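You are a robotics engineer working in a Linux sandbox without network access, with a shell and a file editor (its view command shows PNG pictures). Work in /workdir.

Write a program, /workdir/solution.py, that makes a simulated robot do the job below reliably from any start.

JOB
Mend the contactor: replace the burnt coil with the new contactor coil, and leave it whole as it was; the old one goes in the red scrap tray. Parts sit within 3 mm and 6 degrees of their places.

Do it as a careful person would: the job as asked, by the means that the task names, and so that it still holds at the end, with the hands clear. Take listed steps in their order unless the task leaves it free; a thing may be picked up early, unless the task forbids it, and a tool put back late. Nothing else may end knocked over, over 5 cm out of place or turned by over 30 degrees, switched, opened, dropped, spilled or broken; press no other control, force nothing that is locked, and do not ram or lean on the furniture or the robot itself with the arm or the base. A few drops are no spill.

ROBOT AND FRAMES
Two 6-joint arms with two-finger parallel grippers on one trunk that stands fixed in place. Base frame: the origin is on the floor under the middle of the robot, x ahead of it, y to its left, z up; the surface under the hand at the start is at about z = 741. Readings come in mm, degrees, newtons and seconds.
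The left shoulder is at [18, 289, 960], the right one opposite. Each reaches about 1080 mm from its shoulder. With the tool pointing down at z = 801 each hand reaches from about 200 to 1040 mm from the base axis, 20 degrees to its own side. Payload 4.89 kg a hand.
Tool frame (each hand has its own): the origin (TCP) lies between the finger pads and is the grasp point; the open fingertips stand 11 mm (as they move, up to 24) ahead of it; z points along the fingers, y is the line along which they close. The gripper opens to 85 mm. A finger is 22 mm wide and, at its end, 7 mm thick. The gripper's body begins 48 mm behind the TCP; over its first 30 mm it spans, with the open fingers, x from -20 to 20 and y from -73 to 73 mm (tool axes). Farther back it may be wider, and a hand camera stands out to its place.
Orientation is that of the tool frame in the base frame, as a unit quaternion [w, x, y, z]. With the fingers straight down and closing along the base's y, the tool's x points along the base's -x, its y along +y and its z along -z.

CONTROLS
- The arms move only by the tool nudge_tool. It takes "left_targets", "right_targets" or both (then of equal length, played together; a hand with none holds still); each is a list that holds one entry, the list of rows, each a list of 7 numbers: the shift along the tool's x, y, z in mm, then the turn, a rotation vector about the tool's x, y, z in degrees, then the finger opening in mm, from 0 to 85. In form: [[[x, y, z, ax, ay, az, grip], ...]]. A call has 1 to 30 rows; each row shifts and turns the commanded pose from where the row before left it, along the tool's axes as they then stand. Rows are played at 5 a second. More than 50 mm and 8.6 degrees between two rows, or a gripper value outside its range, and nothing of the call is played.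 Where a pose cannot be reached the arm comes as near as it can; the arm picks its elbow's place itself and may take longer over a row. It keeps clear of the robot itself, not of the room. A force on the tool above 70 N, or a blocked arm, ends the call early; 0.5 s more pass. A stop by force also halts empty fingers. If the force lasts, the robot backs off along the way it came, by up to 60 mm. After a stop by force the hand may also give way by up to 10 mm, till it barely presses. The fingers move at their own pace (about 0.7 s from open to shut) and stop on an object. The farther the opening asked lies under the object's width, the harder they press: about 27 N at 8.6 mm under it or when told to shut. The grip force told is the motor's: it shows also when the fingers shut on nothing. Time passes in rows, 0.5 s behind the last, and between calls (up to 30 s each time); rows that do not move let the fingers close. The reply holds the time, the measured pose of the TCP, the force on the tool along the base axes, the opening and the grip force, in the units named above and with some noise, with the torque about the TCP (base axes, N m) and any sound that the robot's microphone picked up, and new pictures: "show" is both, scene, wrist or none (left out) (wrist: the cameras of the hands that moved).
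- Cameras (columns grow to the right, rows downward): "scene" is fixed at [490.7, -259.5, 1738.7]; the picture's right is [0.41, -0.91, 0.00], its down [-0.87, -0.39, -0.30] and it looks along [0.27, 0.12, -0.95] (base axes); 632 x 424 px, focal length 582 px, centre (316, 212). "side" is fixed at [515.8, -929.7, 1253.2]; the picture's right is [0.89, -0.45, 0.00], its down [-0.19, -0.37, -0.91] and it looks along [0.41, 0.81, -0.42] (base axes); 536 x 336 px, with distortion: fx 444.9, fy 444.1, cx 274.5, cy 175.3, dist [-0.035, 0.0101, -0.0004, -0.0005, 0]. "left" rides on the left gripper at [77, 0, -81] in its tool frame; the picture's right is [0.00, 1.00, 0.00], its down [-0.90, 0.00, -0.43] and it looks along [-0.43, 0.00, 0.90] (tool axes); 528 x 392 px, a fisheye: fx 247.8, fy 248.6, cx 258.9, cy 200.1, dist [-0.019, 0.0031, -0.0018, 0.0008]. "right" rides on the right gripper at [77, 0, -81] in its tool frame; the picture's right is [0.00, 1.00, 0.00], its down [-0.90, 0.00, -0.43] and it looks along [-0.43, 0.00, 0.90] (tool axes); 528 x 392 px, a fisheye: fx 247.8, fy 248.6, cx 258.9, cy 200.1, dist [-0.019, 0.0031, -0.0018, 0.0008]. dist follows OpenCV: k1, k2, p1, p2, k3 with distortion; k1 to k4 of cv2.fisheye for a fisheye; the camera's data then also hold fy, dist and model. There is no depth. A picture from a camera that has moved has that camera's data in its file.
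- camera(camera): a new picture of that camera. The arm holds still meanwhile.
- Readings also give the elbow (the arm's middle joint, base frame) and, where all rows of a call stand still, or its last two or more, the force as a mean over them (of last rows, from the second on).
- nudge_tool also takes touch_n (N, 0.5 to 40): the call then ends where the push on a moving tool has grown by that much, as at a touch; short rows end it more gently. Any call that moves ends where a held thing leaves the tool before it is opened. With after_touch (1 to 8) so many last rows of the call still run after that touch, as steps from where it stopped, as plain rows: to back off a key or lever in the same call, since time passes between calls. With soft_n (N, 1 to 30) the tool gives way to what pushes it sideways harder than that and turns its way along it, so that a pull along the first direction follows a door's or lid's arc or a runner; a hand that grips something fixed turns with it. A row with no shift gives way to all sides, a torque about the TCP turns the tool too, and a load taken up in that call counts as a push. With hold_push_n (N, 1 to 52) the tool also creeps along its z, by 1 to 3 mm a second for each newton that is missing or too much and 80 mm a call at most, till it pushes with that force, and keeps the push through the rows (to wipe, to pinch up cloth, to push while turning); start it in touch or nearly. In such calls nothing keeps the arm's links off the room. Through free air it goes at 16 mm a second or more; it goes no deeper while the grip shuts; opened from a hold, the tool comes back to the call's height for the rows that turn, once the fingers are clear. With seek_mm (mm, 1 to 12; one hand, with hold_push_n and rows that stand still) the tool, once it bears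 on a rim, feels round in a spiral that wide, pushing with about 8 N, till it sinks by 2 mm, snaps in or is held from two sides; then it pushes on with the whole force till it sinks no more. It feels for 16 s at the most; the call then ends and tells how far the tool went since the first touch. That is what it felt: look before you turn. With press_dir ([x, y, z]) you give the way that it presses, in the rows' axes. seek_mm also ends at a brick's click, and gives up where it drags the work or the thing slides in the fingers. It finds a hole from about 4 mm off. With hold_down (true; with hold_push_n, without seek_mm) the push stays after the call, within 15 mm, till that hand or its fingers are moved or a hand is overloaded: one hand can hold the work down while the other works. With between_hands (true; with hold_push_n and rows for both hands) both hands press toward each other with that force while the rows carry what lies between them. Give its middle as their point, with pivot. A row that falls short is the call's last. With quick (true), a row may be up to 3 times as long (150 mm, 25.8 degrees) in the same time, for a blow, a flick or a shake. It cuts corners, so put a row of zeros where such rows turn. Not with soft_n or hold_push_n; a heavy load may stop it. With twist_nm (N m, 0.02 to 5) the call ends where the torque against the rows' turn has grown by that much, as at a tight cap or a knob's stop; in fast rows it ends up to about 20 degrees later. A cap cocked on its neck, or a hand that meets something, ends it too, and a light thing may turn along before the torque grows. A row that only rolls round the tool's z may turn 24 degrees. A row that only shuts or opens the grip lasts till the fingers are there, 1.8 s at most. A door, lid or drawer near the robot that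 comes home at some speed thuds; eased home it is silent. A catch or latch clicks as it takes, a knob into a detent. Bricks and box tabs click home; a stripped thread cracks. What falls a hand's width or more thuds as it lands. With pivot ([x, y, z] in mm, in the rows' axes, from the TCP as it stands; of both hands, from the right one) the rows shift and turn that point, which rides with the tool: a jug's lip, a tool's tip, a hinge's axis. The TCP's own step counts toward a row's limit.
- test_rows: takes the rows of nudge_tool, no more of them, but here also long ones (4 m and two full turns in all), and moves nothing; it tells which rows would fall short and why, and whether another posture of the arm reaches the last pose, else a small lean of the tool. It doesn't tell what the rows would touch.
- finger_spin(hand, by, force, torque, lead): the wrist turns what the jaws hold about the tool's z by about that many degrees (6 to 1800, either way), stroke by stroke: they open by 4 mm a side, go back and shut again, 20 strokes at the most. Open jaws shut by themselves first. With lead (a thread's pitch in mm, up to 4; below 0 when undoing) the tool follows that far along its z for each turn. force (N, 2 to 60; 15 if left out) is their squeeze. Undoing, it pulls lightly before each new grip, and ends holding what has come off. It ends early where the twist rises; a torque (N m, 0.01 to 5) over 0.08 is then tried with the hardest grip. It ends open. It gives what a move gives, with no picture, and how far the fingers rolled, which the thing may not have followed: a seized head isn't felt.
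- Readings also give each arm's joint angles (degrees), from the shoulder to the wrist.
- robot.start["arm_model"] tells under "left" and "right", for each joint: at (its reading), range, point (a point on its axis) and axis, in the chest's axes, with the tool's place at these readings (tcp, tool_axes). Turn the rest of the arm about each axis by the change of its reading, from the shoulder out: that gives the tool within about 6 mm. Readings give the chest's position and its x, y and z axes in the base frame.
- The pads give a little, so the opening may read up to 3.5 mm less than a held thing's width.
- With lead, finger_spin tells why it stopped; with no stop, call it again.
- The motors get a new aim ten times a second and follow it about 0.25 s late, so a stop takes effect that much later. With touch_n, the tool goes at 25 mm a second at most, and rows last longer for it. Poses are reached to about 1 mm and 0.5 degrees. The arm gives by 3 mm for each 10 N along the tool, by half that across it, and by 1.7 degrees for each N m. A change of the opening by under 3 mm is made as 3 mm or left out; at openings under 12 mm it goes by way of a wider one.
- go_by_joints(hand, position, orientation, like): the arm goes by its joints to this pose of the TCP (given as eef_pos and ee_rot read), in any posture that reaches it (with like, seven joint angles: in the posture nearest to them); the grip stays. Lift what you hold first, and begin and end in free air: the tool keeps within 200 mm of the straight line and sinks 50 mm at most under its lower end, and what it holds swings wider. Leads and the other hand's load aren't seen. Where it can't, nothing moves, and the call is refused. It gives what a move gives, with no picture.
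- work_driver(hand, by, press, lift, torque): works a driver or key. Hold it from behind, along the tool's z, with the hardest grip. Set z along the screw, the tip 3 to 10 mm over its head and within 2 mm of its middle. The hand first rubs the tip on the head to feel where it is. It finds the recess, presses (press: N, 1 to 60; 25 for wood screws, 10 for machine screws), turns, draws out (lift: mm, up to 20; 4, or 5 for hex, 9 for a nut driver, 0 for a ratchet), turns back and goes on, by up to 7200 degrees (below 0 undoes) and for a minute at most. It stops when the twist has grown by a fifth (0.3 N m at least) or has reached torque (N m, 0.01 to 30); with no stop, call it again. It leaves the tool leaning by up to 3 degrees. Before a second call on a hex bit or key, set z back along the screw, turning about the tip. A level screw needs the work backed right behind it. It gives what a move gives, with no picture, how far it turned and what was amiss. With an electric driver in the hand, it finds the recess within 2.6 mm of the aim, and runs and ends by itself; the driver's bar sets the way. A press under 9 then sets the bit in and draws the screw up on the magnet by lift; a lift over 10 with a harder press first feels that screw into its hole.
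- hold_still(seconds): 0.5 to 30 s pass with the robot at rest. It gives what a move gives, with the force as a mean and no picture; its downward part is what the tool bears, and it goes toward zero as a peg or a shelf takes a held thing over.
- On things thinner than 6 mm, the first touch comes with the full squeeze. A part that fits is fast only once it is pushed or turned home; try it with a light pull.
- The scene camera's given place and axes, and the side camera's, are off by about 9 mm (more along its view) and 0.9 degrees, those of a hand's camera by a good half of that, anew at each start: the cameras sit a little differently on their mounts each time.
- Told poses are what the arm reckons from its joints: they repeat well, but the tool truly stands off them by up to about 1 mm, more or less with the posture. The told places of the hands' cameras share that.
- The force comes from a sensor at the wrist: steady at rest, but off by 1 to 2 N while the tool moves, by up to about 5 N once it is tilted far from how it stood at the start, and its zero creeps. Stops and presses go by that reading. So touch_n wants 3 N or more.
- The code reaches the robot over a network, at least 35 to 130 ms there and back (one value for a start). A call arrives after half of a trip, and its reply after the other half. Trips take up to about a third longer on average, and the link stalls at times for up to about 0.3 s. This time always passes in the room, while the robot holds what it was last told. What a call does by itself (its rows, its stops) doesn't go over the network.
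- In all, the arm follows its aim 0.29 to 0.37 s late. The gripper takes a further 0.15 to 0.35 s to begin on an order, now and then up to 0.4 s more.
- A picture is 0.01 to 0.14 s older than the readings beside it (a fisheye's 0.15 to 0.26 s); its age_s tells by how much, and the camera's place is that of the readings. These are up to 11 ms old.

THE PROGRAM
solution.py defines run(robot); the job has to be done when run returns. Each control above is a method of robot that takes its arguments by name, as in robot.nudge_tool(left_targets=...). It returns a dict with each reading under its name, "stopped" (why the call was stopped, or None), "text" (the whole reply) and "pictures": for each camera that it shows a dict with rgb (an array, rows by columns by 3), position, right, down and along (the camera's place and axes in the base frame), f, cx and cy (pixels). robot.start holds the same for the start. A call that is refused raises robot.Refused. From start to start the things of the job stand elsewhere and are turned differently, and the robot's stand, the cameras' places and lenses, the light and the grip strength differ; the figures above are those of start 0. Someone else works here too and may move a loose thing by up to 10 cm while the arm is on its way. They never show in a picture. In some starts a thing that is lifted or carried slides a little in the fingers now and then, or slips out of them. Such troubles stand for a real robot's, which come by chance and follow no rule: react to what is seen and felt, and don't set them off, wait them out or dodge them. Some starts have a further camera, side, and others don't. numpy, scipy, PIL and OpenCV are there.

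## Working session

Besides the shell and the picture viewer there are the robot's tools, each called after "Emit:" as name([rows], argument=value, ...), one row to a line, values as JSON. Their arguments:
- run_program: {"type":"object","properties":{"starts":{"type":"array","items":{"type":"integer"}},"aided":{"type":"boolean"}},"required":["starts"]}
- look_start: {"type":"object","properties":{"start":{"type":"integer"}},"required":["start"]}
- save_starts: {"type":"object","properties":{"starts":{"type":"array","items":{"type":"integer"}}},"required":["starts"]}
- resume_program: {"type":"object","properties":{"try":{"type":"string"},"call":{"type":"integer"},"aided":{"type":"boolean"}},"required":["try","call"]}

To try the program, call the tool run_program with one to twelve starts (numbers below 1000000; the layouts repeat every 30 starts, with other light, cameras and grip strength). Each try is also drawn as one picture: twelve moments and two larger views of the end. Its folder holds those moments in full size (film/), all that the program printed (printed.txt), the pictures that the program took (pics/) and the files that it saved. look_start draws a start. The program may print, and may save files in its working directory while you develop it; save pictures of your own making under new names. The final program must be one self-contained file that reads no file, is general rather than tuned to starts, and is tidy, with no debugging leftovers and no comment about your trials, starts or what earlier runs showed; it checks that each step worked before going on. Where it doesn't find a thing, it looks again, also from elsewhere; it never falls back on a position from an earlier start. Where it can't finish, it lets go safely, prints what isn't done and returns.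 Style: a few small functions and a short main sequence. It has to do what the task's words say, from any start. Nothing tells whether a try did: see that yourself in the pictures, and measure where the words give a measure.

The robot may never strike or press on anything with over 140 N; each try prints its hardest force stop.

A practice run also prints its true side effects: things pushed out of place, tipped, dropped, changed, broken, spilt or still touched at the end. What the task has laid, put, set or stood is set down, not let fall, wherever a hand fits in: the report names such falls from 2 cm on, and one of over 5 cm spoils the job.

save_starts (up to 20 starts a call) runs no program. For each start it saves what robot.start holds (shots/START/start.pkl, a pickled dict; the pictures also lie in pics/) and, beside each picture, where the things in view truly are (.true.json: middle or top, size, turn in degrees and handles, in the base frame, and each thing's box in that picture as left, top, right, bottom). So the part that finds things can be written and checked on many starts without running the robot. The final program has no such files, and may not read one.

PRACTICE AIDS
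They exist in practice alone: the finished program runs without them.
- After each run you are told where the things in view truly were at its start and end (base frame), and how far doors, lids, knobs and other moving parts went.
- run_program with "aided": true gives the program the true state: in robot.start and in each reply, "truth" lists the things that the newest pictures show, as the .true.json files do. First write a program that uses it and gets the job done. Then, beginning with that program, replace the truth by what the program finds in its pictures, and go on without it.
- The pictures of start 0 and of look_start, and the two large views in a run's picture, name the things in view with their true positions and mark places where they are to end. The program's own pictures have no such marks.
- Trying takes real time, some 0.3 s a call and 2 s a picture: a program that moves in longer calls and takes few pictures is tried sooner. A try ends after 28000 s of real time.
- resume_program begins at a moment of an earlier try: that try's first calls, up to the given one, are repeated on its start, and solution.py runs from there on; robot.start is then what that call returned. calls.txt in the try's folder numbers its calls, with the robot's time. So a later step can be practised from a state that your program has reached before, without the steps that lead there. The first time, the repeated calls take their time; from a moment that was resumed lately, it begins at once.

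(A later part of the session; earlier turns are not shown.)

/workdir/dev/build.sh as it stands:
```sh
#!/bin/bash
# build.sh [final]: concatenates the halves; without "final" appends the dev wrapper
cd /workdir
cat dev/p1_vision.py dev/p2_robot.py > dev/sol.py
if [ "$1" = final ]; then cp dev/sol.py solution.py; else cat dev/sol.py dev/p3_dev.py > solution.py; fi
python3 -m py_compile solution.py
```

```bash
cd /workdir && sed -n 800,1160p solution.py
```

```text
        found = overturned
    return best_fit(thing, views, [shifted(found, gap(found) * (abs(gap(found)) < 2.5) * UP)], FLAT)[0]


def plausible(bench, thing, found):
    """Whether the thing could rest in that pose: borne by something, not inside anything and not on the clutter."""
    cells = cells_of(apply(found, thing.body))
    foot = apply(found, thing.corners)[:, 2].min() - bench.level
    return (-7 < foot < bench.heights[cells].max() + 7
            and all(other.holds(apply(found, thing.points)).mean() < 0.08 for other in bench.known(thing))
            and (thing.pose is None or np.mean(bench.clutter[cells] > 0) < 0.3))


def candidates(bench, thing, views, spot, radius):
    """Fits of the thing round a spot, lying any way on the bench or on the known things, the best first."""
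    bench.chart(thing)
    places = places_round(bench, spot, radius, min(8, thing.radius / 4))
    places = places[bench.clutter[cells_of(places)] <= (50 + 1.5 * thing.radius) * (thing.pose is None)]
    if not len(places):
        return []
    lifts = (bench.heights * (bench.clutter == 0))[cells_of(places)]
    places = np.vstack([places, (places + lifts[:, None] * UP)[lifts > 5]])
    fits = [best_fit(thing, views, poses, thing.freedom) for poses in scan(thing, views, places, radius // 30)]
    fits = [fit for fit in fits if fit[1] > FAINT_MATCH and plausible(bench, thing, fit[0])]
    return sorted(fits, key=lambda fit: -fit[1] - colour_scores(thing, views, fit[0])[0])


def oriented(bench, thing, found):
    """The pose with the label on the side where a low look shows it. A lying spring's head is its nearer end."""
    if thing.wiry:
        away = found[:2, 2] @ (found[:3, 3] - bench.hand.shoulder)[:2] > 1
        return found @ pose(2 * thing.middle, roll=180) if away else found
    if thing not in (bench.top, bench.coil):
        return found
    turn = (np.degrees(np.arctan2(found[1, 0], found[0, 0])) - yaw_of(bench.base.pose) + 90) % 180 - 90
    views = [bench.look_at(apply(found, thing.middle), 170 + thing.radius, turn + aside, -25) for aside in (30, -30)]
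    for view in views:
        view.expect(bench.known(thing))
    return right_way_round(thing, views, found)


def confirm(bench, thing, guess, follow=True):
    """Look closely where the thing should be, and follow it if it shows nearby. Notes its pose if it is found."""
    spot = apply(guess, thing.middle)
    views = bench.look_twice(thing, spot, 170 + thing.radius)
    bench.chart(thing)
    found, merit = match(bench, thing, views, [guess], thing.freedom)
    if guess is not thing.pose or merit < SURE_MATCH or thing.distance(found, guess) > 4:
        starts = [found] + [fit[0] for fit in candidates(bench, thing, views, spot, 150)[:1]]
        seats = [shifted(bench.base.pose, height * UP) for height in (SEAT, SEAT + COLLAR)]
        found, _ = best_fit(thing, views, sum(map(thing.lookalikes, starts), seats), thing.freedom)
        found, merit = match(bench, thing, views, thing.lookalikes(found), thing.freedom)
    if merit < FAINT_MATCH or not plausible(bench, thing, found):
        return False
    if norm(apply(found, thing.middle) - spot) > 40:
        return follow and confirm(bench, thing, found, False)
    if merit < CLEAR_MATCH:
        return False
    first_time = thing.pose is None
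    thing.pose = oriented(bench, thing, levelled(bench, thing, views, found))
    if first_time:
        bench.explain([thing])
    bench.chart()
    return True


def search(bench, thing, spot):
    """Look for the thing widely round a spot, then closely at the likeliest places."""
    fits = candidates(bench, thing, bench.look_twice(thing, spot, 300), spot, 280)
    return any(confirm(bench, thing, found) for found, _ in fits[:2])


def locate(bench, thing):
    """Find a thing where it was, else near there, else anywhere round the contactor."""
    with suppress(Setback):
        if thing.pose is not None and confirm(bench, thing, thing.pose):
            return
    last = (bench.base if thing.pose is None else thing).centre
    ring = [(-180, 0, 0)] + [(x, y * i, 0) for x, y in ((-80, 220), (-300, 200), (80, 280), (-120, 450)) for i in SIDES]
    for spot in (np.r_[last[:2], bench.level], *apply(bench.base.pose, ring)):
        with suppress(Setback):
            if search(bench, thing, spot):
                return
    raise GiveUp(f"the {thing.name} was not found")


# ---------------------------------------------------------------- planning

def grasps(part):
    """Poses of the tool in the part's frame that pinch it across two opposite sides, each with a cost."""
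    on_flats = list(product((0, 6, 11), (0, -10, 10)))
    jaws = [(pose(part.grip * UP, turn), 25 if turn % 180 else turn / 18, [(0, 0), (6, 0)] if part.wiry else on_flats)
            for turn in range(0, 360, 30 if part.wiry else 90)]
    jaws += [(pose(part.middle, roll=90 * i), 50, on_flats) for i in SIDES if part.radius < WIDEST / 2]
    for frame, cost, offsets in jaws:
        for lean, (back, aside) in product(range(-180, 180, 15), offsets):
            grasp = frame @ pose(pitch=lean) @ DOWN
            stand_off = max(part.stand_off, -apply(inv(grasp), part.corners)[:, 2].min() - 19) + back
            yield grasp @ pose((aside, 0, -stand_off)), cost + 0.7 * (back ** 2 + aside ** 2)


def width_in(grasp, part):
    return round(np.ptp(apply(inv(grasp), part.corners)[:, 1]))


def workable(bench, part, grasp, place):
    """Whether the hand can come down to the part in that place and open and shut its fingers there."""
    tool, width = place @ grasp, width_in(grasp, part)
    return (angle(-tool[2, 2]) < 63 and abs(tool[2, 1]) < 0.6
            and bench.hand.reaches(tool) and bench.hand.reaches(shifted(tool, 80 * UP))
            and bench.clearance(bench.hand.body(tool, width, width + bench.hand.slack)) > 1)


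def open_grasps(bench, part):
    """The grasps that are workable where the part lies. They cost more the nearer they bring the hand to clutter."""
    bench.chart(part)
    for grasp, cost in grasps(part):
        if workable(bench, part, grasp, part.pose):
            points = bench.hand.body(part.pose @ grasp, 0, width_in(grasp, part) + bench.hand.slack)
            room = bench.room[cells_of(points[points[:, 2] < bench.level + 80])].min(initial=27)
            yield grasp, cost + (27 - room) ** 2


def plan(bench, part, options, goals):
    """The cheapest grasp and goal that go together. A goal is a pose, its cost and the tool's greatest tilt there."""
    bench.chart(part)
    pairs = []
    for (grasp, cost), (place, price, steepest) in product(options, goals):
        before, after = (angle(-end[2, :3] @ grasp[:3, 2]) for end in (part.pose, place))
        if after < steepest:
            swing = angle((np.trace(part.pose[:3, :3].T @ place[:3, :3]) - 1) / 2)
            pairs.append((cost + price + np.hypot(before, after) + swing / 30, grasp, place))
    pairs = (pair[1:] for pair in sorted(pairs, key=lambda pair: pair[0]) if workable(bench, part, *pair[1:]))
    for grasp, place in islice(pairs, 200):
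        tools = [shifted(end @ grasp, rise * UP) for end in (part.pose, place) for rise in (70, 0, 70)]
        if bench.hand.can_pass(tools):
            return grasp, place
    raise Setback(f"there is no way to move the {part.name}")


def parking(bench, part):
    """Goals on bare bench with room round them: upright if it can be, else lying with the head toward the arm."""
    bench.chart(part)
    spots = places_round(bench, bench.base.centre, 350, 10)
    room = CELL * ndimage.distance_transform_edt(bench.heights == 0)[cells_of(spots)] - part.radius
    stretch = norm((spots - bench.hand.shoulder)[:, :2], axis=1)
    awkward = 4 * np.maximum(0, 60 - room) + 2 * np.abs(stretch - stretch.clip(480, 820))
    costs = (norm(spots - bench.base.centre, axis=1) + awkward) / 10
    goals = []
    while (room > 15).any() and len(goals) < 300:
        best = np.where(room > 15, costs, np.inf).argmin()
        room[norm(spots - spots[best], axis=1) < 60] = 0
        inward = (bench.hand.shoulder - spots[best]) / stretch[best]
        for rest, turn in product(part.rests[:5], range(-180, 180, 30)):
            place = part.resting(pose(yaw=yaw_of(bench.base.pose) + turn) @ rest, spots[best])
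            price = abs(turn) / 6 if rest[2, 2] > 0.9 else 500 + angle(place[:2, 2] @ inward[:2])
            goals.append((place, 500 + costs[best] + price, 63))
    return goals


def places_in(tray, part):
    """Goals on the tray's floor, the cheaper the nearer they are to its middle."""
    return [(part.resting(pose(yaw=yaw_of(tray.pose) + turn) @ rest, apply(tray.pose, (*spot, 4))), 2 * norm(spot), 63)
            for spot, rest, turn in product(grid((0, 0), 22, 15), part.rests, range(0, 360, 15))]


# ---------------------------------------------------------------- handling

def pick_up(bench, part, grasp):
    """Hover over the part, see that it is still there, pinch it and lift it clear."""
    hand, width = bench.hand, width_in(grasp, part)
    hand.opening = WIDEST
    bench.travel(bench.above(part.pose @ grasp))
    view = hand.picture()
    view.expect(bench.known(part))
    found, merit = match(bench, part, [view], [part.pose], FLAT)
    if merit < 0.8 * CLEAR_MATCH or part.distance(found, part.pose) > 5:
        raise Setback(f"the {part.name} has moved")
    part.pose = found
    hand.opening = min(WIDEST, width + hand.slack)
    hover = bench.above(part.pose @ grasp, 6)
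    hand.settle(hover)
    blocked = hand.move(part.pose @ grasp, 4, touch=8)
    if not blocked:
        hand.open(0)
    if blocked or not 0.7 * width < hand.width < width + 2.5:
        hand.open(width + hand.slack)
        hand.move(hover, 10)
        raise Setback(f"the fingers missed the {part.name}")
    hand.load, hand.opening = part, hand.width - 12
    hand.hold = shifted(inv(grasp), (inv(hand.pose) @ part.pose - inv(grasp))[:3, 3] * (1, 0, 1))
    hand.move(bench.above(hand.pose), 6)
    check_hold(bench)


def check_hold(bench):
    """See how the load sits between the fingers, since it may have slid down."""
    hand, part = bench.hand, bench.hand.load
    view = hand.picture()
    view.expect(bench.known(part))
    starts = [shifted(part.pose, -drop * UP) for drop in (0, 6, 12)]
    found, merit = best_fit(part, [view], starts, PINCHED, pose(yaw=yaw_of(hand.pose)))
    if merit > CLEAR_MATCH and part.pose[2, 3] - found[2, 3] > 2.5:
        hand.hold, part.pose = inv(hand.pose) @ found, found


def set_down(bench, place):
    """Carry the load over a place, lower it till it bears, feel it into its seat if need be, and let go."""
    hand, part = bench.hand, bench.hand.load
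    bench.travel(bench.above(place @ inv(hand.hold)))
    check_hold(bench)
    goal = place @ inv(hand.hold)
    hand.settle(bench.above(goal, 4))
    hand.move(shifted(goal, -10 * UP), 3, touch=6)
    if part.pose[2, 3] - place[2, 3] > 2.5:
        check_hold(bench)
    on_seat = apply(place, part.corners)[:, 2].min() > bench.level + SEAT / 2
    if on_seat and part.pose[2, 3] - place[2, 3] > 3.2:
        hand.play([np.zeros(6)] * 3, hold_push_n=8, seek_mm=3, press_dir=(-hand.pose[2, :3]).tolist())
    if part.pose[2, 3] - place[2, 3] > (5 if on_seat else 12):
        bench.votes[norm(CELLS - part.centre[:2], axis=2) < part.radius] = -6
        raise Setback(f"the {part.name} does not go down into its place")
    let_go(bench)


def let_go(bench):
    hand = bench.hand
    hand.load = None
    hand.open(hand.width + hand.slack)
    hand.move(bench.above(hand.pose), 10)


def bring(bench, part, goals, arrived):
    """Move a part to one of the goals, by way of the bench if it has to be turned, until it is seen to be there.

    With each attempt the fingers open less, so that they get into tighter places.
    """
    hand = bench.hand
    for attempt in range(12):
        try:
            if hand.load:
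                grasp = inv(shifted(hand.hold, 6 * UP))
                set_down(bench, plan(bench, part, [(grasp, 0)], parking(bench, part))[1])
            locate(bench, part)
            if arrived():
                return
            wanted = goals() + parking(bench, part)
            hand.slack = max(8, SLACK - 2 * attempt)
            grasp, place = plan(bench, part, list(open_grasps(bench, part)), wanted)
            pick_up(bench, part, grasp)
            set_down(bench, place)
        except Setback as setback:
            print(f"Trying again: {setback}.")
    raise GiveUp(f"the {part.name} could not be brought to its place")


# ---------------------------------------------------------------- the job

def persist(action, bench):
    """Do an action, up to three times if it meets with setbacks."""
    for _ in range(2):
        with suppress(Setback):
            return action(bench)
    return action(bench)


def stands_aside(bench, part):
    return part.pose[2, 2] > 0.99 and norm((part.centre - bench.base.centre)[:2]) > 60 + part.radius


def set_aside(bench, part):
    """Stand a part on the bench, clear of the contactor."""
    bring(bench, part, list, lambda: stands_aside(bench, part))


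def scrap(bench, part):
    """Lay a part in the scrap tray."""
    def in_tray():
        locate(bench, bench.tray)
        return (np.abs(apply(inv(bench.tray.pose), part.centre)) < (42, 42, 31)).all()

    bring(bench, part, lambda: places_in(bench.tray, part), in_tray)


def fit(bench, part, holder, height, ready=lambda: True):
    """Seat a part on its holder, facing the same way. While things are not ready for that, it goes on the bench."""
    seat = shifted(holder.pose, height * UP)

    def seated():
        miss = step_between(seat, part.pose)
        return norm(miss[:2]) < 2.2 and abs(miss[2]) < 3 and norm(miss[3:5 if part.wiry else 6]) < 5

    bring(bench, part, lambda: [(seat, 0, 33)] if ready() else [], seated)


def press_home(bench):
    """Press the top down with a fingertip on each side of its button. Tells whether it has snapped in."""
    hand = bench.hand
    for lean in (0, -10, -20):
        tool = bench.top.pose @ pose(2 * bench.top.middle, pitch=lean) @ DOWN
        if hand.reaches(shifted(tool, 60 * UP)):
            break
    hand.opening = 32
    bench.travel(bench.above(tool))
    hand.settle(bench.above(tool, 4))
    hand.move(tool, 1.5, touch=40)
    hand.move(bench.above(tool), 10)
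    return hand.heard.rfind("snap") > hand.heard.rfind("pop")


def close(bench):
    """Put the top back over the spring and snap it in. If it does not snap, open up again and look under it."""
    def spring_is_in():
        if not stands_aside(bench, bench.top):
            return False
        fit(bench, bench.spring, bench.coil, COLLAR)
        return True

    for _ in range(3):
        fit(bench, bench.top, bench.base, SEAT, spring_is_in)
        if persist(press_home, bench):
            return
        set_aside(bench, bench.top)
    raise GiveUp("the top does not snap in")


def withdraw(bench):
    """Set down whatever is still held and raise the hand clear of the work."""
    hand = bench.hand
    with suppress(Setback, bench.robot.Refused):
        if hand.load:
            hand.move(shifted(hand.pose, -200 * UP), 4, touch=6)
            let_go(bench)
    with suppress(Setback, bench.robot.Refused):
        hand.move(bench.above(hand.pose, 100))


def run(robot):
    bench = Bench(robot)
    steps = {"find the contactor": lambda: persist(find_contactor, bench),
             "find the new coil": lambda: locate(bench, bench.coil),
             "find the scrap tray": lambda: locate(bench, bench.tray),
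             "take the top off": lambda: set_aside(bench, bench.top),
             "take the spring off": lambda: set_aside(bench, bench.spring),
             "scrap the burnt coil": lambda: scrap(bench, bench.burnt),
             "fit the new coil": lambda: fit(bench, bench.coil, bench.base, SEAT),
             "put the spring back": lambda: fit(bench, bench.spring, bench.coil, COLLAR),
             "put the top back": lambda: close(bench),
             "see that the burnt coil is still in the tray": lambda: scrap(bench, bench.burnt)}
    try:
        for name in list(steps):
            steps[name]()
            del steps[name]
        print("The contactor is mended.")
    except (GiveUp, Setback, robot.Refused) as reason:
        print(f"Stopped: {reason}. Not done: {', '.join(steps)}.")
    withdraw(bench)
```

Emit:
run_program(starts=[133,135,139,146,126,132])

```text
start 133: the program ran to its end; ended at 564 s after 335 calls; force stops 0; side effects: none; picture: runs/022_start133/film.png
truly, at the start (base frame, mm): contactor coil middle [674.0, -223.0, 763.0], turned 23.0 degrees; contactor top middle [700.0, -427.0, 810.0], turned -92.0 degrees; scrap top [696.0, -577.0, 750.0], turned -95.0 degrees; red scrap tray middle [696.0, -577.0, 760.0], turned -95.0 degrees; plug-in timer middle [639.0, -67.0, 780.0], turned -85.0 degrees; plug-in timer middle [636.0, -155.0, 780.0], turned -100.0 degrees
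truly, at the end (base frame, mm): contactor coil middle [700.0, -428.0, 787.0], turned -92.0 degrees; contactor top middle [700.0, -427.0, 810.0], turned -91.0 degrees; burnt coil middle [696.0, -576.0, 767.0], turned -95.0 degrees; scrap top [696.0, -577.0, 750.0], turned -95.0 degrees; red scrap tray middle [696.0, -577.0, 760.0], turned -95.0 degrees; leaflet middle [939.0, -509.0, 879.0], turned -83.0 degrees
Trying again: the hand did not get where it was sent.
Trying again: the hand did not get where it was sent.
The contactor is mended.

start 135: the program ran to its end; ended at 527 s after 339 calls; force stops 0; side effects: none; picture: runs/022_start135/film.png
truly, at the start (base frame, mm): contactor coil middle [649.0, -224.0, 760.0], turned -12.0 degrees; contactor top middle [735.0, -370.0, 807.0], turned -89.0 degrees; scrap top [738.0, -520.0, 747.0], turned -92.0 degrees; plug-in timer middle [656.0, -102.0, 776.0], turned -97.0 degrees; plug-in timer middle [654.0, -14.0, 776.0], turned -82.0 degrees; auxiliary contact block middle [744.0, -14.0, 761.0], turned -98.0 degrees; duct cover middle [817.0, -60.0, 749.0], turned -86.0 degrees; red scrap tray middle [738.0, -520.0, 757.0], turned -92.0 degrees; duct cover middle [885.0, -58.0, 749.0], turned -91.0 degrees
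truly, at the end (base frame, mm): contactor coil middle [734.0, -369.0, 784.0], turned -89.0 degrees; contactor top middle [735.0, -370.0, 807.0], turned -89.0 degrees; burnt coil middle [739.0, -519.0, 764.0], turned -92.0 degrees; scrap top [738.0, -520.0, 747.0], turned -92.0 degrees; red scrap tray middle [738.0, -520.0, 757.0], turned -92.0 degrees; leaflet middle [962.0, -391.0, 875.0], turned -78.0 degrees
Trying again: the contactor top slipped out.
The contactor is mended.

start 139: the program ran to its end; ended at 455 s after 297 calls; force stops 0; side effects: none; picture: runs/022_start139/film.png
truly, at the start (base frame, mm): contactor coil middle [922.0, -248.0, 753.0], turned 47.0 degrees; contactor top middle [790.0, -244.0, 800.0], turned -76.0 degrees; scrap top [826.0, -389.0, 740.0], turned -79.0 degrees; plug-in timer middle [656.0, 1.0, 770.0], turned -84.0 degrees; plug-in timer middle [634.0, 87.0, 770.0], turned -69.0 degrees; auxiliary contact block middle [722.0, 106.0, 754.0], turned -85.0 degrees; duct cover middle [804.0, 77.0, 742.0], turned -73.0 degrees; red scrap tray middle [826.0, -389.0, 750.0], turned -79.0 degrees; duct cover middle [870.0, 93.0, 742.0], turned -78.0 degrees
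truly, at the end (base frame, mm): contactor coil middle [789.0, -244.0, 777.0], turned -76.0 degrees; contactor top middle [790.0, -244.0, 800.0], turned -76.0 degrees; burnt coil middle [826.0, -389.0, 757.0], turned -79.0 degrees; scrap top [826.0, -389.0, 740.0], turned -79.0 degrees; red scrap tray middle [826.0, -389.0, 750.0], turned -79.0 degrees; leaflet middle [1084.0, -235.0, 869.0], turned -71.0 degrees; fuse cartridge middle [664.0, 541.0, 761.0], turned -76.0 degrees; fuse cartridge middle [652.0, 604.0, 761.0], turned -76.0 degrees; fuse cartridge middle [633.0, 665.0, 761.0], turned -76.0 degrees
The contactor is mended.

start 146: the program ran to its end; ended at 656 s after 302 calls; force stops 0; side effects: none; picture: runs/022_start146/film.png
truly, at the start (base frame, mm): contactor coil middle [930.0, -129.0, 760.0], turned -113.0 degrees; contactor top middle [799.0, -227.0, 807.0], turned -76.0 degrees; scrap top [648.0, -139.0, 747.0], turned 156.0 degrees; plug-in timer middle [643.0, 104.0, 776.0], turned -69.0 degrees; plug-in timer middle [664.0, 18.0, 776.0], turned -84.0 degrees; auxiliary contact block middle [731.0, 123.0, 761.0], turned -85.0 degrees; red scrap tray middle [648.0, -139.0, 757.0], turned 156.0 degrees; duct cover middle [813.0, 94.0, 749.0], turned -73.0 degrees; duct cover middle [879.0, 110.0, 749.0], turned -78.0 degrees
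truly, at the end (base frame, mm): contactor coil middle [930.0, -129.0, 760.0], turned -113.0 degrees; return spring middle [799.0, -77.0, 753.0], turned -76.0 degrees; contactor top middle [848.0, -397.0, 782.0], turned -76.0 degrees; burnt coil middle [648.0, -141.0, 764.0], turned -69.0 degrees; scrap top [648.0, -139.0, 747.0], turned 156.0 degrees; plug-in timer middle [643.0, 104.0, 776.0], turned -69.0 degrees; plug-in timer middle [664.0, 18.0, 776.0], turned -84.0 degrees; auxiliary contact block middle [731.0, 123.0, 761.0], turned -85.0 degrees; red scrap tray middle [648.0, -139.0, 757.0], turned 156.0 degrees; duct cover middle [813.0, 94.0, 749.0], turned -73.0 degrees; duct cover middle [879.0, 110.0, 749.0], turned -78.0 degrees; fuse cartridge middle [673.0, 558.0, 768.0], turned -76.0 degrees; fuse cartridge middle [662.0, 621.0, 768.0], turned -76.0 degrees; fuse cartridge middle [643.0, 682.0, 768.0], turned -76.0 degrees
Stopped: the new coil was not found. Not done: fit the new coil, put the spring back, put the top back, see that the burnt coil is still in the tray.

start 126: the program ran to its end; ended at 551 s after 338 calls; force stops 0; side effects: none; picture: runs/022_start126/film.png
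truly, at the start (base frame, mm): contactor coil middle [766.0, 98.0, 748.0], turned 19.0 degrees; contactor top middle [900.0, 149.0, 795.0], turned -57.0 degrees; scrap top [983.0, 24.0, 735.0], turned -60.0 degrees; plug-in timer middle [692.0, 335.0, 765.0], turned -65.0 degrees; plug-in timer middle [644.0, 409.0, 765.0], turned -50.0 degrees; auxiliary contact block middle [720.0, 457.0, 749.0], turned -66.0 degrees
truly, at the end (base frame, mm): contactor coil middle [900.0, 148.0, 772.0], turned -57.0 degrees; contactor top middle [900.0, 149.0, 795.0], turned -57.0 degrees; burnt coil middle [983.0, 22.0, 752.0], turned -135.0 degrees; scrap top [983.0, 24.0, 735.0], turned -60.0 degrees; red scrap tray middle [983.0, 24.0, 745.0], turned -60.0 degrees; leaflet middle [1125.0, 190.0, 864.0], turned -49.0 degrees; offcut tin middle [652.0, -658.0, 809.0], turned 131.0 degrees; plug-in timer middle [692.0, 335.0, 765.0], turned -65.0 degrees
Trying again: the return spring slipped out.
The contactor is mended.

start 132: the program ran to its end; ended at 457 s after 289 calls; force stops 0; side effects: none; picture: runs/022_start132/film.png
truly, at the start (base frame, mm): contactor coil middle [750.0, 18.0, 762.0], turned -44.0 degrees; contactor top middle [915.0, 160.0, 809.0], turned -57.0 degrees; scrap top [998.0, 35.0, 749.0], turned -60.0 degrees; plug-in timer middle [658.0, 419.0, 779.0], turned -50.0 degrees; plug-in timer middle [706.0, 345.0, 779.0], turned -65.0 degrees; auxiliary contact block middle [734.0, 467.0, 763.0], turned -66.0 degrees; duct cover middle [820.0, 467.0, 751.0], turned -54.0 degrees
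truly, at the end (base frame, mm): contactor coil middle [914.0, 160.0, 786.0], turned -57.0 degrees; contactor top middle [915.0, 160.0, 809.0], turned -56.0 degrees; burnt coil middle [999.0, 35.0, 766.0], turned -105.0 degrees; scrap top [998.0, 35.0, 749.0], turned -60.0 degrees; red scrap tray middle [998.0, 35.0, 759.0], turned -60.0 degrees; leaflet middle [1142.0, 313.0, 878.0], turned -59.0 degrees; offcut tin middle [671.0, -648.0, 823.0], turned 131.0 degrees; plug-in timer middle [706.0, 345.0, 779.0], turned -65.0 degrees
The contactor is mended.
```

```bash
cd /workdir && cat dev/p3_dev.py && cat dev/sm.py && cat dev/t8.py && ls runs/022_start146 runs/022_start146/pics | head -120 | tr '\n' ' '; grep -v test_rows runs/022_start146/calls.txt | cut -c1-90 | tail -70
```

```text
# ================================================================ dev wrapper
import pickle as _pk, time as _tm, traceback as _tb
np.set_printoptions(suppress=True, precision=1, linewidth=200)
DROPS = False; SEED = 0
_N = {"contactor top": "contactor top", "return spring": "return spring", "new coil": "contactor coil", "burnt coil": "burnt coil", "scrap tray": "red scrap tray"}
_S = dict(truth=None, t=0, call=0, log=[], bench=None, drop=None)
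def _p(*a): print("[%d %.0fs]" % (_S["call"], _S["t"]), *a)
def _true(thing):
    for t in _S["truth"] or []:
        if t["name"] == _N.get(thing.name): return t
def _desc(thing, T=None):
    T = thing.pose if T is None else T
    c = apply(T, thing.middle); t = _true(thing)
    s = "%s at %s yaw %.0f tilt %.0f" % (thing.name, c.round(), yaw_of(T), angle(T[2, 2]))
    if t: s += " | err %s yaw %.1f truetilt %s" % (c - t["centre"], (yaw_of(T) - t["yaw"] - 90 + 180) % 360 - 180, t["tilt"])
    return s
class _Robot:
    def __init__(s, r): s.r, s.start, s.Refused = r, r.start, r.Refused
    def nudge_tool(s, **kw):
        _S["call"] += 1
        r = s.r.nudge_tool(**kw); _S["t"] = r["t"]; _S["r"] = r
        extra = [l for l in r["text"].split("\n") if not l.startswith(("t:", "left_", "right_", "chest", "stops so far")) and "joints allow" not in l and "as much as was asked" not in l]
        if extra: _p("  !!", extra, r[_S["bench"].hand.side + "_force"])
        return r
    def test_rows(s, **kw):
        r = s.r.test_rows(**kw)
        if "every row" not in r["text"]: _S["no"] = _S.get("no", 0) + 1; _S["no"] < 4 and _p("test", r["text"][r["text"].find("("):][:90])
        return r
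    def camera(s, **kw):
        _S["call"] += 1
        r = s.r.camera(**kw); _S["truth"] = r.get("truth"); b = _S["bench"]; h = b.hand
        _S["log"].append(dict(call=_S["call"], pic=r["pictures"][kw["camera"]], truth=r.get("truth"), tool=h.pose, width=h.width, mount=h.mount, white=h.white, level=b.level, load=h.load and h.load.name, poses={t.name: t.pose for t in b.known()}))
        return r
def _wrap(name, after):
    f = globals()[name]
    def g(*a, **k):
        t0 = _tm.process_time(); r = f(*a, **k); _S["dt"] = _tm.process_time() - t0; after(r, *a); return r
    globals()[name] = g
def _merit(r, *a): _S.setdefault("m", []).append(round(float(r[1]), 2)); _S["fit"] = r[0]
def _ms():
    m = _S.pop("m", []); return m if len(m) < 4 else m[:1] + m[-2:]
_wrap("best_fit", _merit)
_wrap("match", lambda r, *a: _S["m"].__setitem__(-1, round(float(r[1]), 2)))
_wrap("sight", lambda r, b, w, v: _p("sight", r, _ms(), w.centre))
_wrap("calibrate", lambda r, b, w: _p("calibrate", r, b.hand.side, r and _desc(b.top), "level %.1f" % b.level, step_between(np.eye(4), b.hand.mount)))
_wrap("confirm", lambda r, b, t, *s: _p("confirm", r, _ms(), _desc(t, None if r else _S["fit"])))
_wrap("search", lambda r, b, t, s: _p("search", r, _ms(), "%.0fs" % _S["dt"], "" if r else _desc(t, _S["fit"])))
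_wrap("plan", lambda r, b, t, o, g: _p("plan", len(o), "tool", *(Rotation.from_matrix((e @ r[0] @ DOWN)[:3, :3]).as_euler("ZYX", degrees=True).round()[:2] for e in (t.pose, r[1])), "to", r[1][:3, 3], "tilt %.0f" % angle(r[1][2, 2])))
_wrap("check_hold", lambda r, b: _p("hold", _ms(), "seen-kept", (_S["fit"] - b.hand.load.pose)[:3, 3] @ b.hand.pose[:3, :3], "w", b.hand.width, b.hand.hold[:3, 3], _desc(b.hand.load).split("|")[-1]))
_wrap("right_way_round", lambda r, t, v, f: _p("label", t.name, "%.3f" % (colour_scores(t, v, r, fineness=60) - colour_scores(t, v, r @ pose(yaw=180), fineness=60))[0]))
_wrap("press_home", lambda r, b: _p("press", r))
_let_go = let_go
def let_go(b):
    _p("let go: foot %.1f" % (apply(b.hand.load.pose, b.hand.load.corners)[:, 2].min() - b.level), "F", _S["r"][b.hand.side + "_force"]); _let_go(b)
_init = Bench.__init__
def _i(s, r): _S["bench"] = s; _init(s, r)
Bench.__init__ = _i
def _inject(robot):
    rng = np.random.default_rng(int(abs(robot.start["left_eef_pos"][0] * 10)) + int(robot.start["pictures"]["scene"]["rgb"].sum()) + SEED)
    play = Hand.play; left = dict(DROPS)
    def pl(s, steps, **o):
        if s.load and not o and len(steps) > 4 and left.get(s.load.name, 0) > 0 and rng.random() < (0.25 if norm(steps[0][:3]) < 6.5 else 0.5):
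            left[s.load.name] -= 1; k = int(rng.integers(1, len(steps) - 1)); play(s, steps[:k]); lost, s.load = s.load, None
            kick = np.r_[0, 0, 0, rng.uniform(-1, 1, 3) * 4.9]; n = int(rng.integers(0, 4)) * (_S["bench"].clearance(apply(lost.pose, lost.body)) > 12)
            if n: play(s, [kick] * n)
            w = s.opening; s.opening = min(85, w + 32); play(s, [steps[k] * 0.3] + [np.zeros(6)] * 2); s.opening = w
            _p("INJECT", lost.name, "foot", (lost.pose[:3, 3] - _S["bench"].base.pose[:3, 3]).round())
            raise Setback("dropped")
        return play(s, steps, **o)
    Hand.play = pl
_run = run
def run(robot):
    try:
        if DROPS: _inject(robot)
        _run(_Robot(robot))
    except Exception: print(_tb.format_exc())
    finally:
        b = _S["bench"]; _p("end, cpu %.0f" % _tm.process_time(), "no", _S.get("no", 0))
        _pk.dump(_S["log"], open("log.pkl", "wb"))
        cv2.imwrite("map.png", np.dstack([np.clip(b.heights * 2, 0, 255), np.clip(b.heights, 0, 255), (b.votes > 0) * 80]).astype(np.uint8)[::-1, ::-1])
        print(" \n" * 1500)
"""summary of runs: prints only the unusual lines"""
import sys,re,glob,numpy as np
for d in sorted(sum([glob.glob(f'/workdir/runs/{a}'+('' if 'start' in a else '*')) for a in sys.argv[1:]],[]),key=lambda d:(d.split('_')[0],int(d.split('start')[1]))):
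    T=[l.rstrip() for l in open(d+'/printed.txt') if l.strip()];out=[];low={};feet=[];hot=0
    for l in T:
        if "confirm True []" in l: continue
        m=re.search(r'confirm True \[(.*?)\] (.*?) at .*tilt (\d+)( \| err \[(.*?)\] yaw (\S+) truetilt (\S+))?',l);show=False
        if m:
            n=m[2].split()[-1] if 'coil' not in m[2] else m[2].split()[0];low[n]=min(low.get(n,9),float(m[1].split(',')[-1]))
            if m[4]: show=np.abs(np.array(m[5].split(),float)).max()>2.6 or abs(float(m[7])-int(m[3]))>4 or n in('top','new') and abs(float(m[6]))>3
            show|=int(m[3])>4 or hot>0;hot-=1
        elif 'let go' in l: feet.append(l.split()[5])
        elif ' hold ' in l:
            m=re.search(r'err \[(.*?)\]',l);show=bool(m) and np.abs(np.array(m[1].split(),float)).max()>2.6
        elif ' plan ' in l: show=bool(re.search(r'[ -](45|60)\.\]',l))
        else:
            show=not re.search(r"label .* 0.0[2-9]|label .* 0.[1-9]|: dropped|left the tool|sight True|calibrate True|search True|\['heard: (pop|snap)'\]|press True|end, cpu|is mended",l)
            if 'Trying' in l: hot=1
        if show: out.append('    '+re.sub(' +',' ',l)[:170])
    print(d.split('/')[-1],'OK' if any('is mended' in l for l in T) else 'FAIL',T[-1],'feet',*feet,'low',*['%s %.2f'%x for x in low.items()]);print(*out[:int(__import__("os").environ.get("N",12))],sep='\n') if out else 0
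from tlib import *
ims=[]
for a in sys.argv[1:]:
    run,c=a.split(':');L=loadlog(run)
    if c=='map': ims.append(cv2.resize(cv2.imread(f'runs/{run}/map.png')[:,100:640],(396,294)));continue
    c=min(L,key=lambda k:abs(k-int(c)));b,V,_=replay(L,[c]);v=V[0]
    ims+=[cv2.resize(np.ascontiguousarray(x[::-1,::-1]),(396,294),interpolation=cv2.INTER_AREA) for x in (v.rgb[...,::-1],PAL[v.like[:7].argmax(0)])]
sheet(ims,4)
runs/022_start146: calls.txt film film.png pics printed.txt solution.py  runs/022_start146/pics: 000_left.json 000_left.png 000_right.json 000_right.png 000_scene.json 000_scene.png 000_side.json 000_side.png 006_right.json 006_right.png 010_right.json 010_right.png 014_right.json 014_right.png 017_right.json 017_right.png 021_right.json 021_right.png 025_right.json 025_right.png 028_right.json 028_right.png 034_right.json 034_right.png 037_right.json 037_right.png 041_right.json 041_right.png 045_right.json 045_right.png 050_right.json 050_right.png 053_right.json 053_right.png 058_right.json 058_right.png 062_right.json 062_right.png 066_right.json 066_right.png 070_right.json 070_right.png 073_right.json 073_right.png 077_right.json 077_right.png 080_right.json 080_right.png 089_right.json 089_right.png 093_right.json 093_right.png 101_right.json 101_right.png 104_right.json 104_right.png 108_right.json 108_right.png 111_right.json 111_right.png 114_right.json 114_right.png 118_right.json 118_right.png 121_right.json 121_right.png 127_right.json 127_right.png 130_right.json 130_right.png 138_right.json 138_right.png 142_right.json 142_right.png 145_right.json 145_right.png 148_right.json 148_right.png 152_right.json 152_right.png 155_right.json 155_right.png 158_right.json 158_right.png 165_right.json 165_right.png 169_right.json 169_right.png 181_right.json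 181_right.png 184_right.json 184_right.png 187_right.json 187_right.png 191_right.json 191_right.png 194_right.json 194_right.png 197_right.json 197_right.png 200_right.json 200_right.png 204_right.json 204_right.png 207_right.json 207_right.png 210_right.json 210_right.png 214_right.json 214_right.png 217_right.json 200 366.9 s nudge_tool
201 366.9 s camera
203 370.2 s nudge_tool
204 370.2 s camera
206 381.2 s nudge_tool
207 381.2 s camera
209 384.9 s nudge_tool
210 385.0 s camera
212 401.4 s nudge_tool
213 401.5 s camera
215 404.7 s nudge_tool
216 404.8 s camera
218 415.4 s nudge_tool
219 415.5 s camera
221 418.8 s nudge_tool
222 418.8 s camera
224 436.2 s nudge_tool
225 436.3 s camera
227 439.6 s nudge_tool
228 439.6 s camera
230 456.7 s nudge_tool
231 456.7 s camera
233 460.0 s nudge_tool
234 460.0 s camera
236 471.1 s nudge_tool
237 471.1 s camera
239 474.8 s nudge_tool
240 474.8 s camera
242 484.9 s nudge_tool
243 484.9 s camera
245 488.2 s nudge_tool
246 488.2 s camera
248 504.2 s nudge_tool
249 504.2 s camera
251 507.5 s nudge_tool
252 507.6 s camera
254 527.0 s nudge_tool
255 527.1 s camera
257 530.4 s nudge_tool
258 530.4 s camera
260 542.1 s nudge_tool
261 542.2 s camera
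263 546.4 s nudge_tool
264 546.5 s camera
266 561.1 s nudge_tool
267 561.1 s camera
269 565.4 s nudge_tool
270 565.4 s camera
272 577.6 s nudge_tool
273 577.7 s camera
275 580.9 s nudge_tool
276 580.9 s camera
278 590.2 s nudge_tool
279 590.3 s camera
281 593.5 s nudge_tool
282 593.6 s camera
284 607.6 s nudge_tool
285 607.7 s camera
287 611.4 s nudge_tool
288 611.4 s camera
290 626.4 s nudge_tool
291 626.4 s camera
293 629.6 s nudge_tool
294 629.7 s camera
296 642.5 s nudge_tool
297 644.2 s nudge_tool
298 644.3 s camera
300 647.5 s nudge_tool
301 647.6 s camera
302 656.2 s nudge_tool
```

View /workdir/runs/022_start146/film.png

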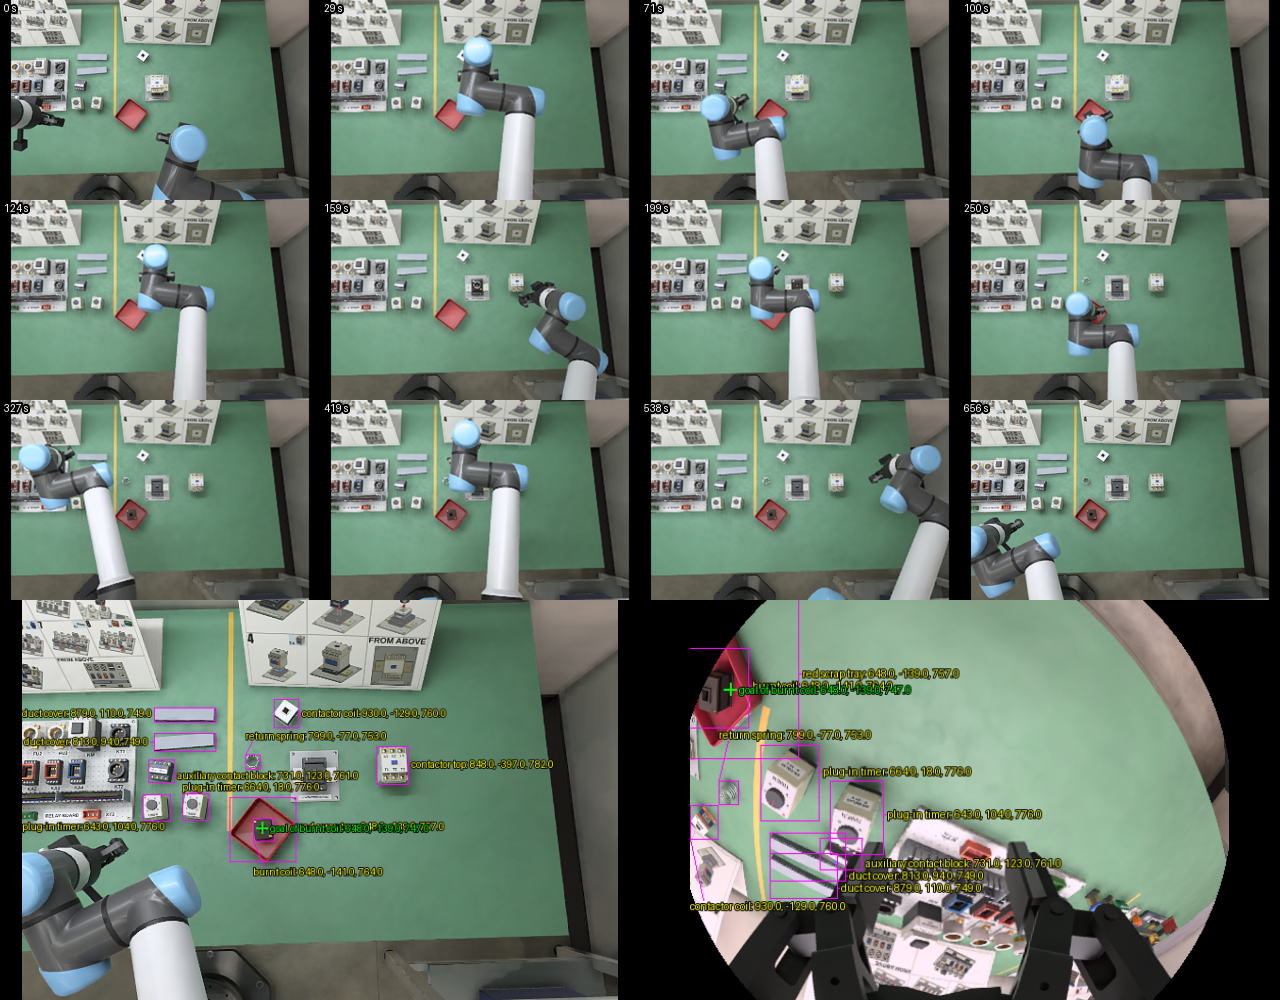

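```bash
cd /workdir && dev/build.sh && cat dev/tlib.py && cat dev/pr.sh
```

```text
import sys,pickle,json,time,glob
sys.path.insert(0,'/workdir/dev')
from sol import *
np.set_printoptions(suppress=True,precision=1,linewidth=170)
class H: pass
def things():
    return {'contactor top':Thing('top',TOP),'contactor coil':Thing('coil',COIL),'burnt coil':Thing('burnt',BURNT_COIL),'return spring':Thing('spring',SPRING),'red scrap tray':Thing('tray',TRAY)}
def tr(l,name):
    for t in l['truth']:
        if t['name']==name: return t
def tpose(t): return pose((*t['centre'][:2],t['foot_top_z'][0]),t['yaw']+90)
def tool(l):
    T=np.eye(4);T[:3,:3]=Rotation.from_quat(l['quat'],scalar_first=True).as_matrix();T[:3,3]=l['pos'];return T
def mkview(l,h):
    h.width=l['width'];h.pose=tool(l);return View(l['pic'],h)
def yaw(T): return np.degrees(np.arctan2(T[1,0],T[0,0]))
def err(T,G): return np.r_[T[:3,3]-G[:3,3],(yaw(T)-yaw(G)+180)%360-180]
def calibrate(L,h,rng=np.random.default_rng(0)):
    W=Thing('c',CONTACTOR);h.mount=np.eye(4)
    V=[mkview(l,h) for l in L if l['tag'] in('survey','cal')]
    for v in V: v.expect([])
    G=shifted(tpose(tr(L[1],'contactor top')),(0,0,-SEAT))
    S=shifted(G@pose(yaw=rng.normal()*4),(*rng.normal(size=2)*15,741-G[2,3]))
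    g=grid(S[:3,3],60,8);S=scan(W,V[:1],np.c_[g,np.full(len(g),741)],UPRIGHT,1,0)[0]
    ms=[best_fit(W,V[:1],[S@pose(yaw=a)],FLAT) for a in (0,90,180,270)]
    T,m=max(ms,key=lambda f:f[1])
    T2,sup,M=fit_edges(W,V,T,LEVEL,reaches=(12,12,9,9,7,5,4,3,2,2),mount=(9,9,9,1,1,1));h.mount=M
    return T2,G,sup,[(round(err(a,G)[3]),round(b,2)) for a,b in ms],V
def draw(view,items,rgb,k=2):
    im=cv2.resize(np.ascontiguousarray(rgb[...,::-1]),None,fx=k,fy=k,interpolation=cv2.INTER_CUBIC)
    for th,T,col in items:
        rel=inv(view.pose)@T;eye=inv(rel)[:3,3]
        seen=cast(th.boxes+[[.15],[-.15]],eye,th.points-eye)[0]>1
        for p in view.project(apply(rel,th.points[seen])): cv2.circle(im,tuple(int(x) for x in (p+.5)*k),1,col,-1)
    return im
NM={"contactor top": "contactor top", "return spring": "return spring", "new coil": "contactor coil", "burnt coil": "burnt coil", "scrap tray": "red scrap tray"}
class FR:
    start=pickle.load(open('/workdir/shots/0/start.pkl','rb'))
def loadlog(run): return {l['call']:l for l in pickle.load(open(f'/workdir/runs/{run}/log.pkl','rb'))}
def replay(L,calls,attr=None,b=None):
    b=b or Bench(FR);V=[]
    for c in calls:
        l=L[c];h=b.hand;h.white=l.get('white');h.pose,h.width,h.mount,b.level=l['tool'],l['width'],l['mount'],l['level']
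        for t in (b.base,b.tray,b.top,b.spring,b.coil,b.burnt): t.pose=l['poses'].get(t.name)
        v=View(l['pic'],h);v.rgb=l['pic']['rgb'];th=getattr(b,attr) if attr else None
        v.expect(b.known(th));V.append(v)
    return b,V,th
PAL=np.array([(255,255,255),(0,0,0),(30,60,110),(255,0,0),(0,0,255),(0,255,255),(0,140,0)],np.uint8)
def crop(im,v,p,r,size=240,k=1):
    q=apply(inv(v.pose),p);c=(v.project(q)+.5)*k;r=int(r*248/norm(q)*k)
    if im.ndim==2: im=cv2.cvtColor(np.clip(im*255,0,255).astype(np.uint8),cv2.COLOR_GRAY2BGR)
    return cv2.resize(cv2.getRectSubPix(np.ascontiguousarray(im),(2*r,2*r),tuple(map(float,c))),(size,size),interpolation=cv2.INTER_CUBIC if 2*r<size else cv2.INTER_AREA)[::-1,::-1].copy()
def sheet(ims,cols,f='/workdir/dev/m1.png'):
    ims=list(ims)
    while len(ims)%cols: ims.append(ims[0]*0)
    cv2.imwrite(f,np.vstack([np.hstack(ims[i:i+cols]) for i in range(0,len(ims),cols)]))
def state(L,c,attr,n=2):
    K=sorted(L);b,V,_=replay(L,[k for k in K if k<min(c,85) and L[k]['level']!=741]);b.note_bare(V);b.explain(b.known())
    b,V,th=replay(L,K[K.index(c)-n+1:K.index(c)+1],attr,b);b.chart()
    for v in V: v.expect(b.known(th),b.cluttered)
    return b,V,th
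#!/bin/bash
grep -v '^ *$' /workdir/runs/$1/printed.txt | cut -c1-${2:-200}
```

Emit:
run_program(starts=[146,133], aided=true)

```text
start 146: the program ran to its end; ended at 675 s after 306 calls; force stops 0; side effects: none; picture: runs/023_start146/film.png
truly, at the start (base frame, mm): contactor coil middle [930.0, -129.0, 760.0], turned -113.0 degrees; contactor top middle [799.0, -227.0, 807.0], turned -76.0 degrees; scrap top [648.0, -139.0, 747.0], turned 156.0 degrees; plug-in timer middle [643.0, 104.0, 776.0], turned -69.0 degrees; plug-in timer middle [664.0, 18.0, 776.0], turned -84.0 degrees; auxiliary contact block middle [731.0, 123.0, 761.0], turned -85.0 degrees; red scrap tray middle [648.0, -139.0, 757.0], turned 156.0 degrees; duct cover middle [813.0, 94.0, 749.0], turned -73.0 degrees; duct cover middle [879.0, 110.0, 749.0], turned -78.0 degrees
truly, at the end (base frame, mm): contactor coil middle [930.0, -129.0, 760.0], turned -113.0 degrees; return spring middle [798.0, -77.0, 753.0], turned -76.0 degrees; contactor top middle [849.0, -397.0, 782.0], turned -76.0 degrees; burnt coil middle [648.0, -141.0, 764.0], turned -69.0 degrees; scrap top [648.0, -139.0, 747.0], turned 156.0 degrees; plug-in timer middle [664.0, 18.0, 776.0], turned -84.0 degrees; plug-in timer middle [643.0, 104.0, 776.0], turned -69.0 degrees; red scrap tray middle [648.0, -139.0, 757.0], turned 156.0 degrees; auxiliary contact block middle [731.0, 123.0, 761.0], turned -85.0 degrees; duct cover middle [813.0, 94.0, 749.0], turned -73.0 degrees; duct cover middle [879.0, 110.0, 749.0], turned -78.0 degrees; fuse cartridge middle [673.0, 558.0, 768.0], turned -76.0 degrees; fuse cartridge middle [662.0, 621.0, 768.0], turned -76.0 degrees;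 fuse cartridge middle [643.0, 682.0, 768.0], turned -76.0 degrees

start 133: the program ran to its end; ended at 623 s after 386 calls; force stops 0; side effects: none; picture: runs/023_start133/film.png
truly, at the start (base frame, mm): contactor coil middle [674.0, -223.0, 763.0], turned 23.0 degrees; contactor top middle [700.0, -427.0, 810.0], turned -92.0 degrees; scrap top [696.0, -577.0, 750.0], turned -95.0 degrees; red scrap tray middle [696.0, -577.0, 760.0], turned -95.0 degrees; plug-in timer middle [639.0, -67.0, 780.0], turned -85.0 degrees; plug-in timer middle [636.0, -155.0, 780.0], turned -100.0 degrees
truly, at the end (base frame, mm): contactor coil middle [699.0, -427.0, 787.0], turned -92.0 degrees; contactor top middle [700.0, -427.0, 810.0], turned -91.0 degrees; burnt coil middle [697.0, -577.0, 767.0], turned -95.0 degrees; scrap top [696.0, -577.0, 750.0], turned -95.0 degrees; red scrap tray middle [696.0, -577.0, 760.0], turned -95.0 degrees; leaflet middle [939.0, -509.0, 879.0], turned -83.0 degrees
```

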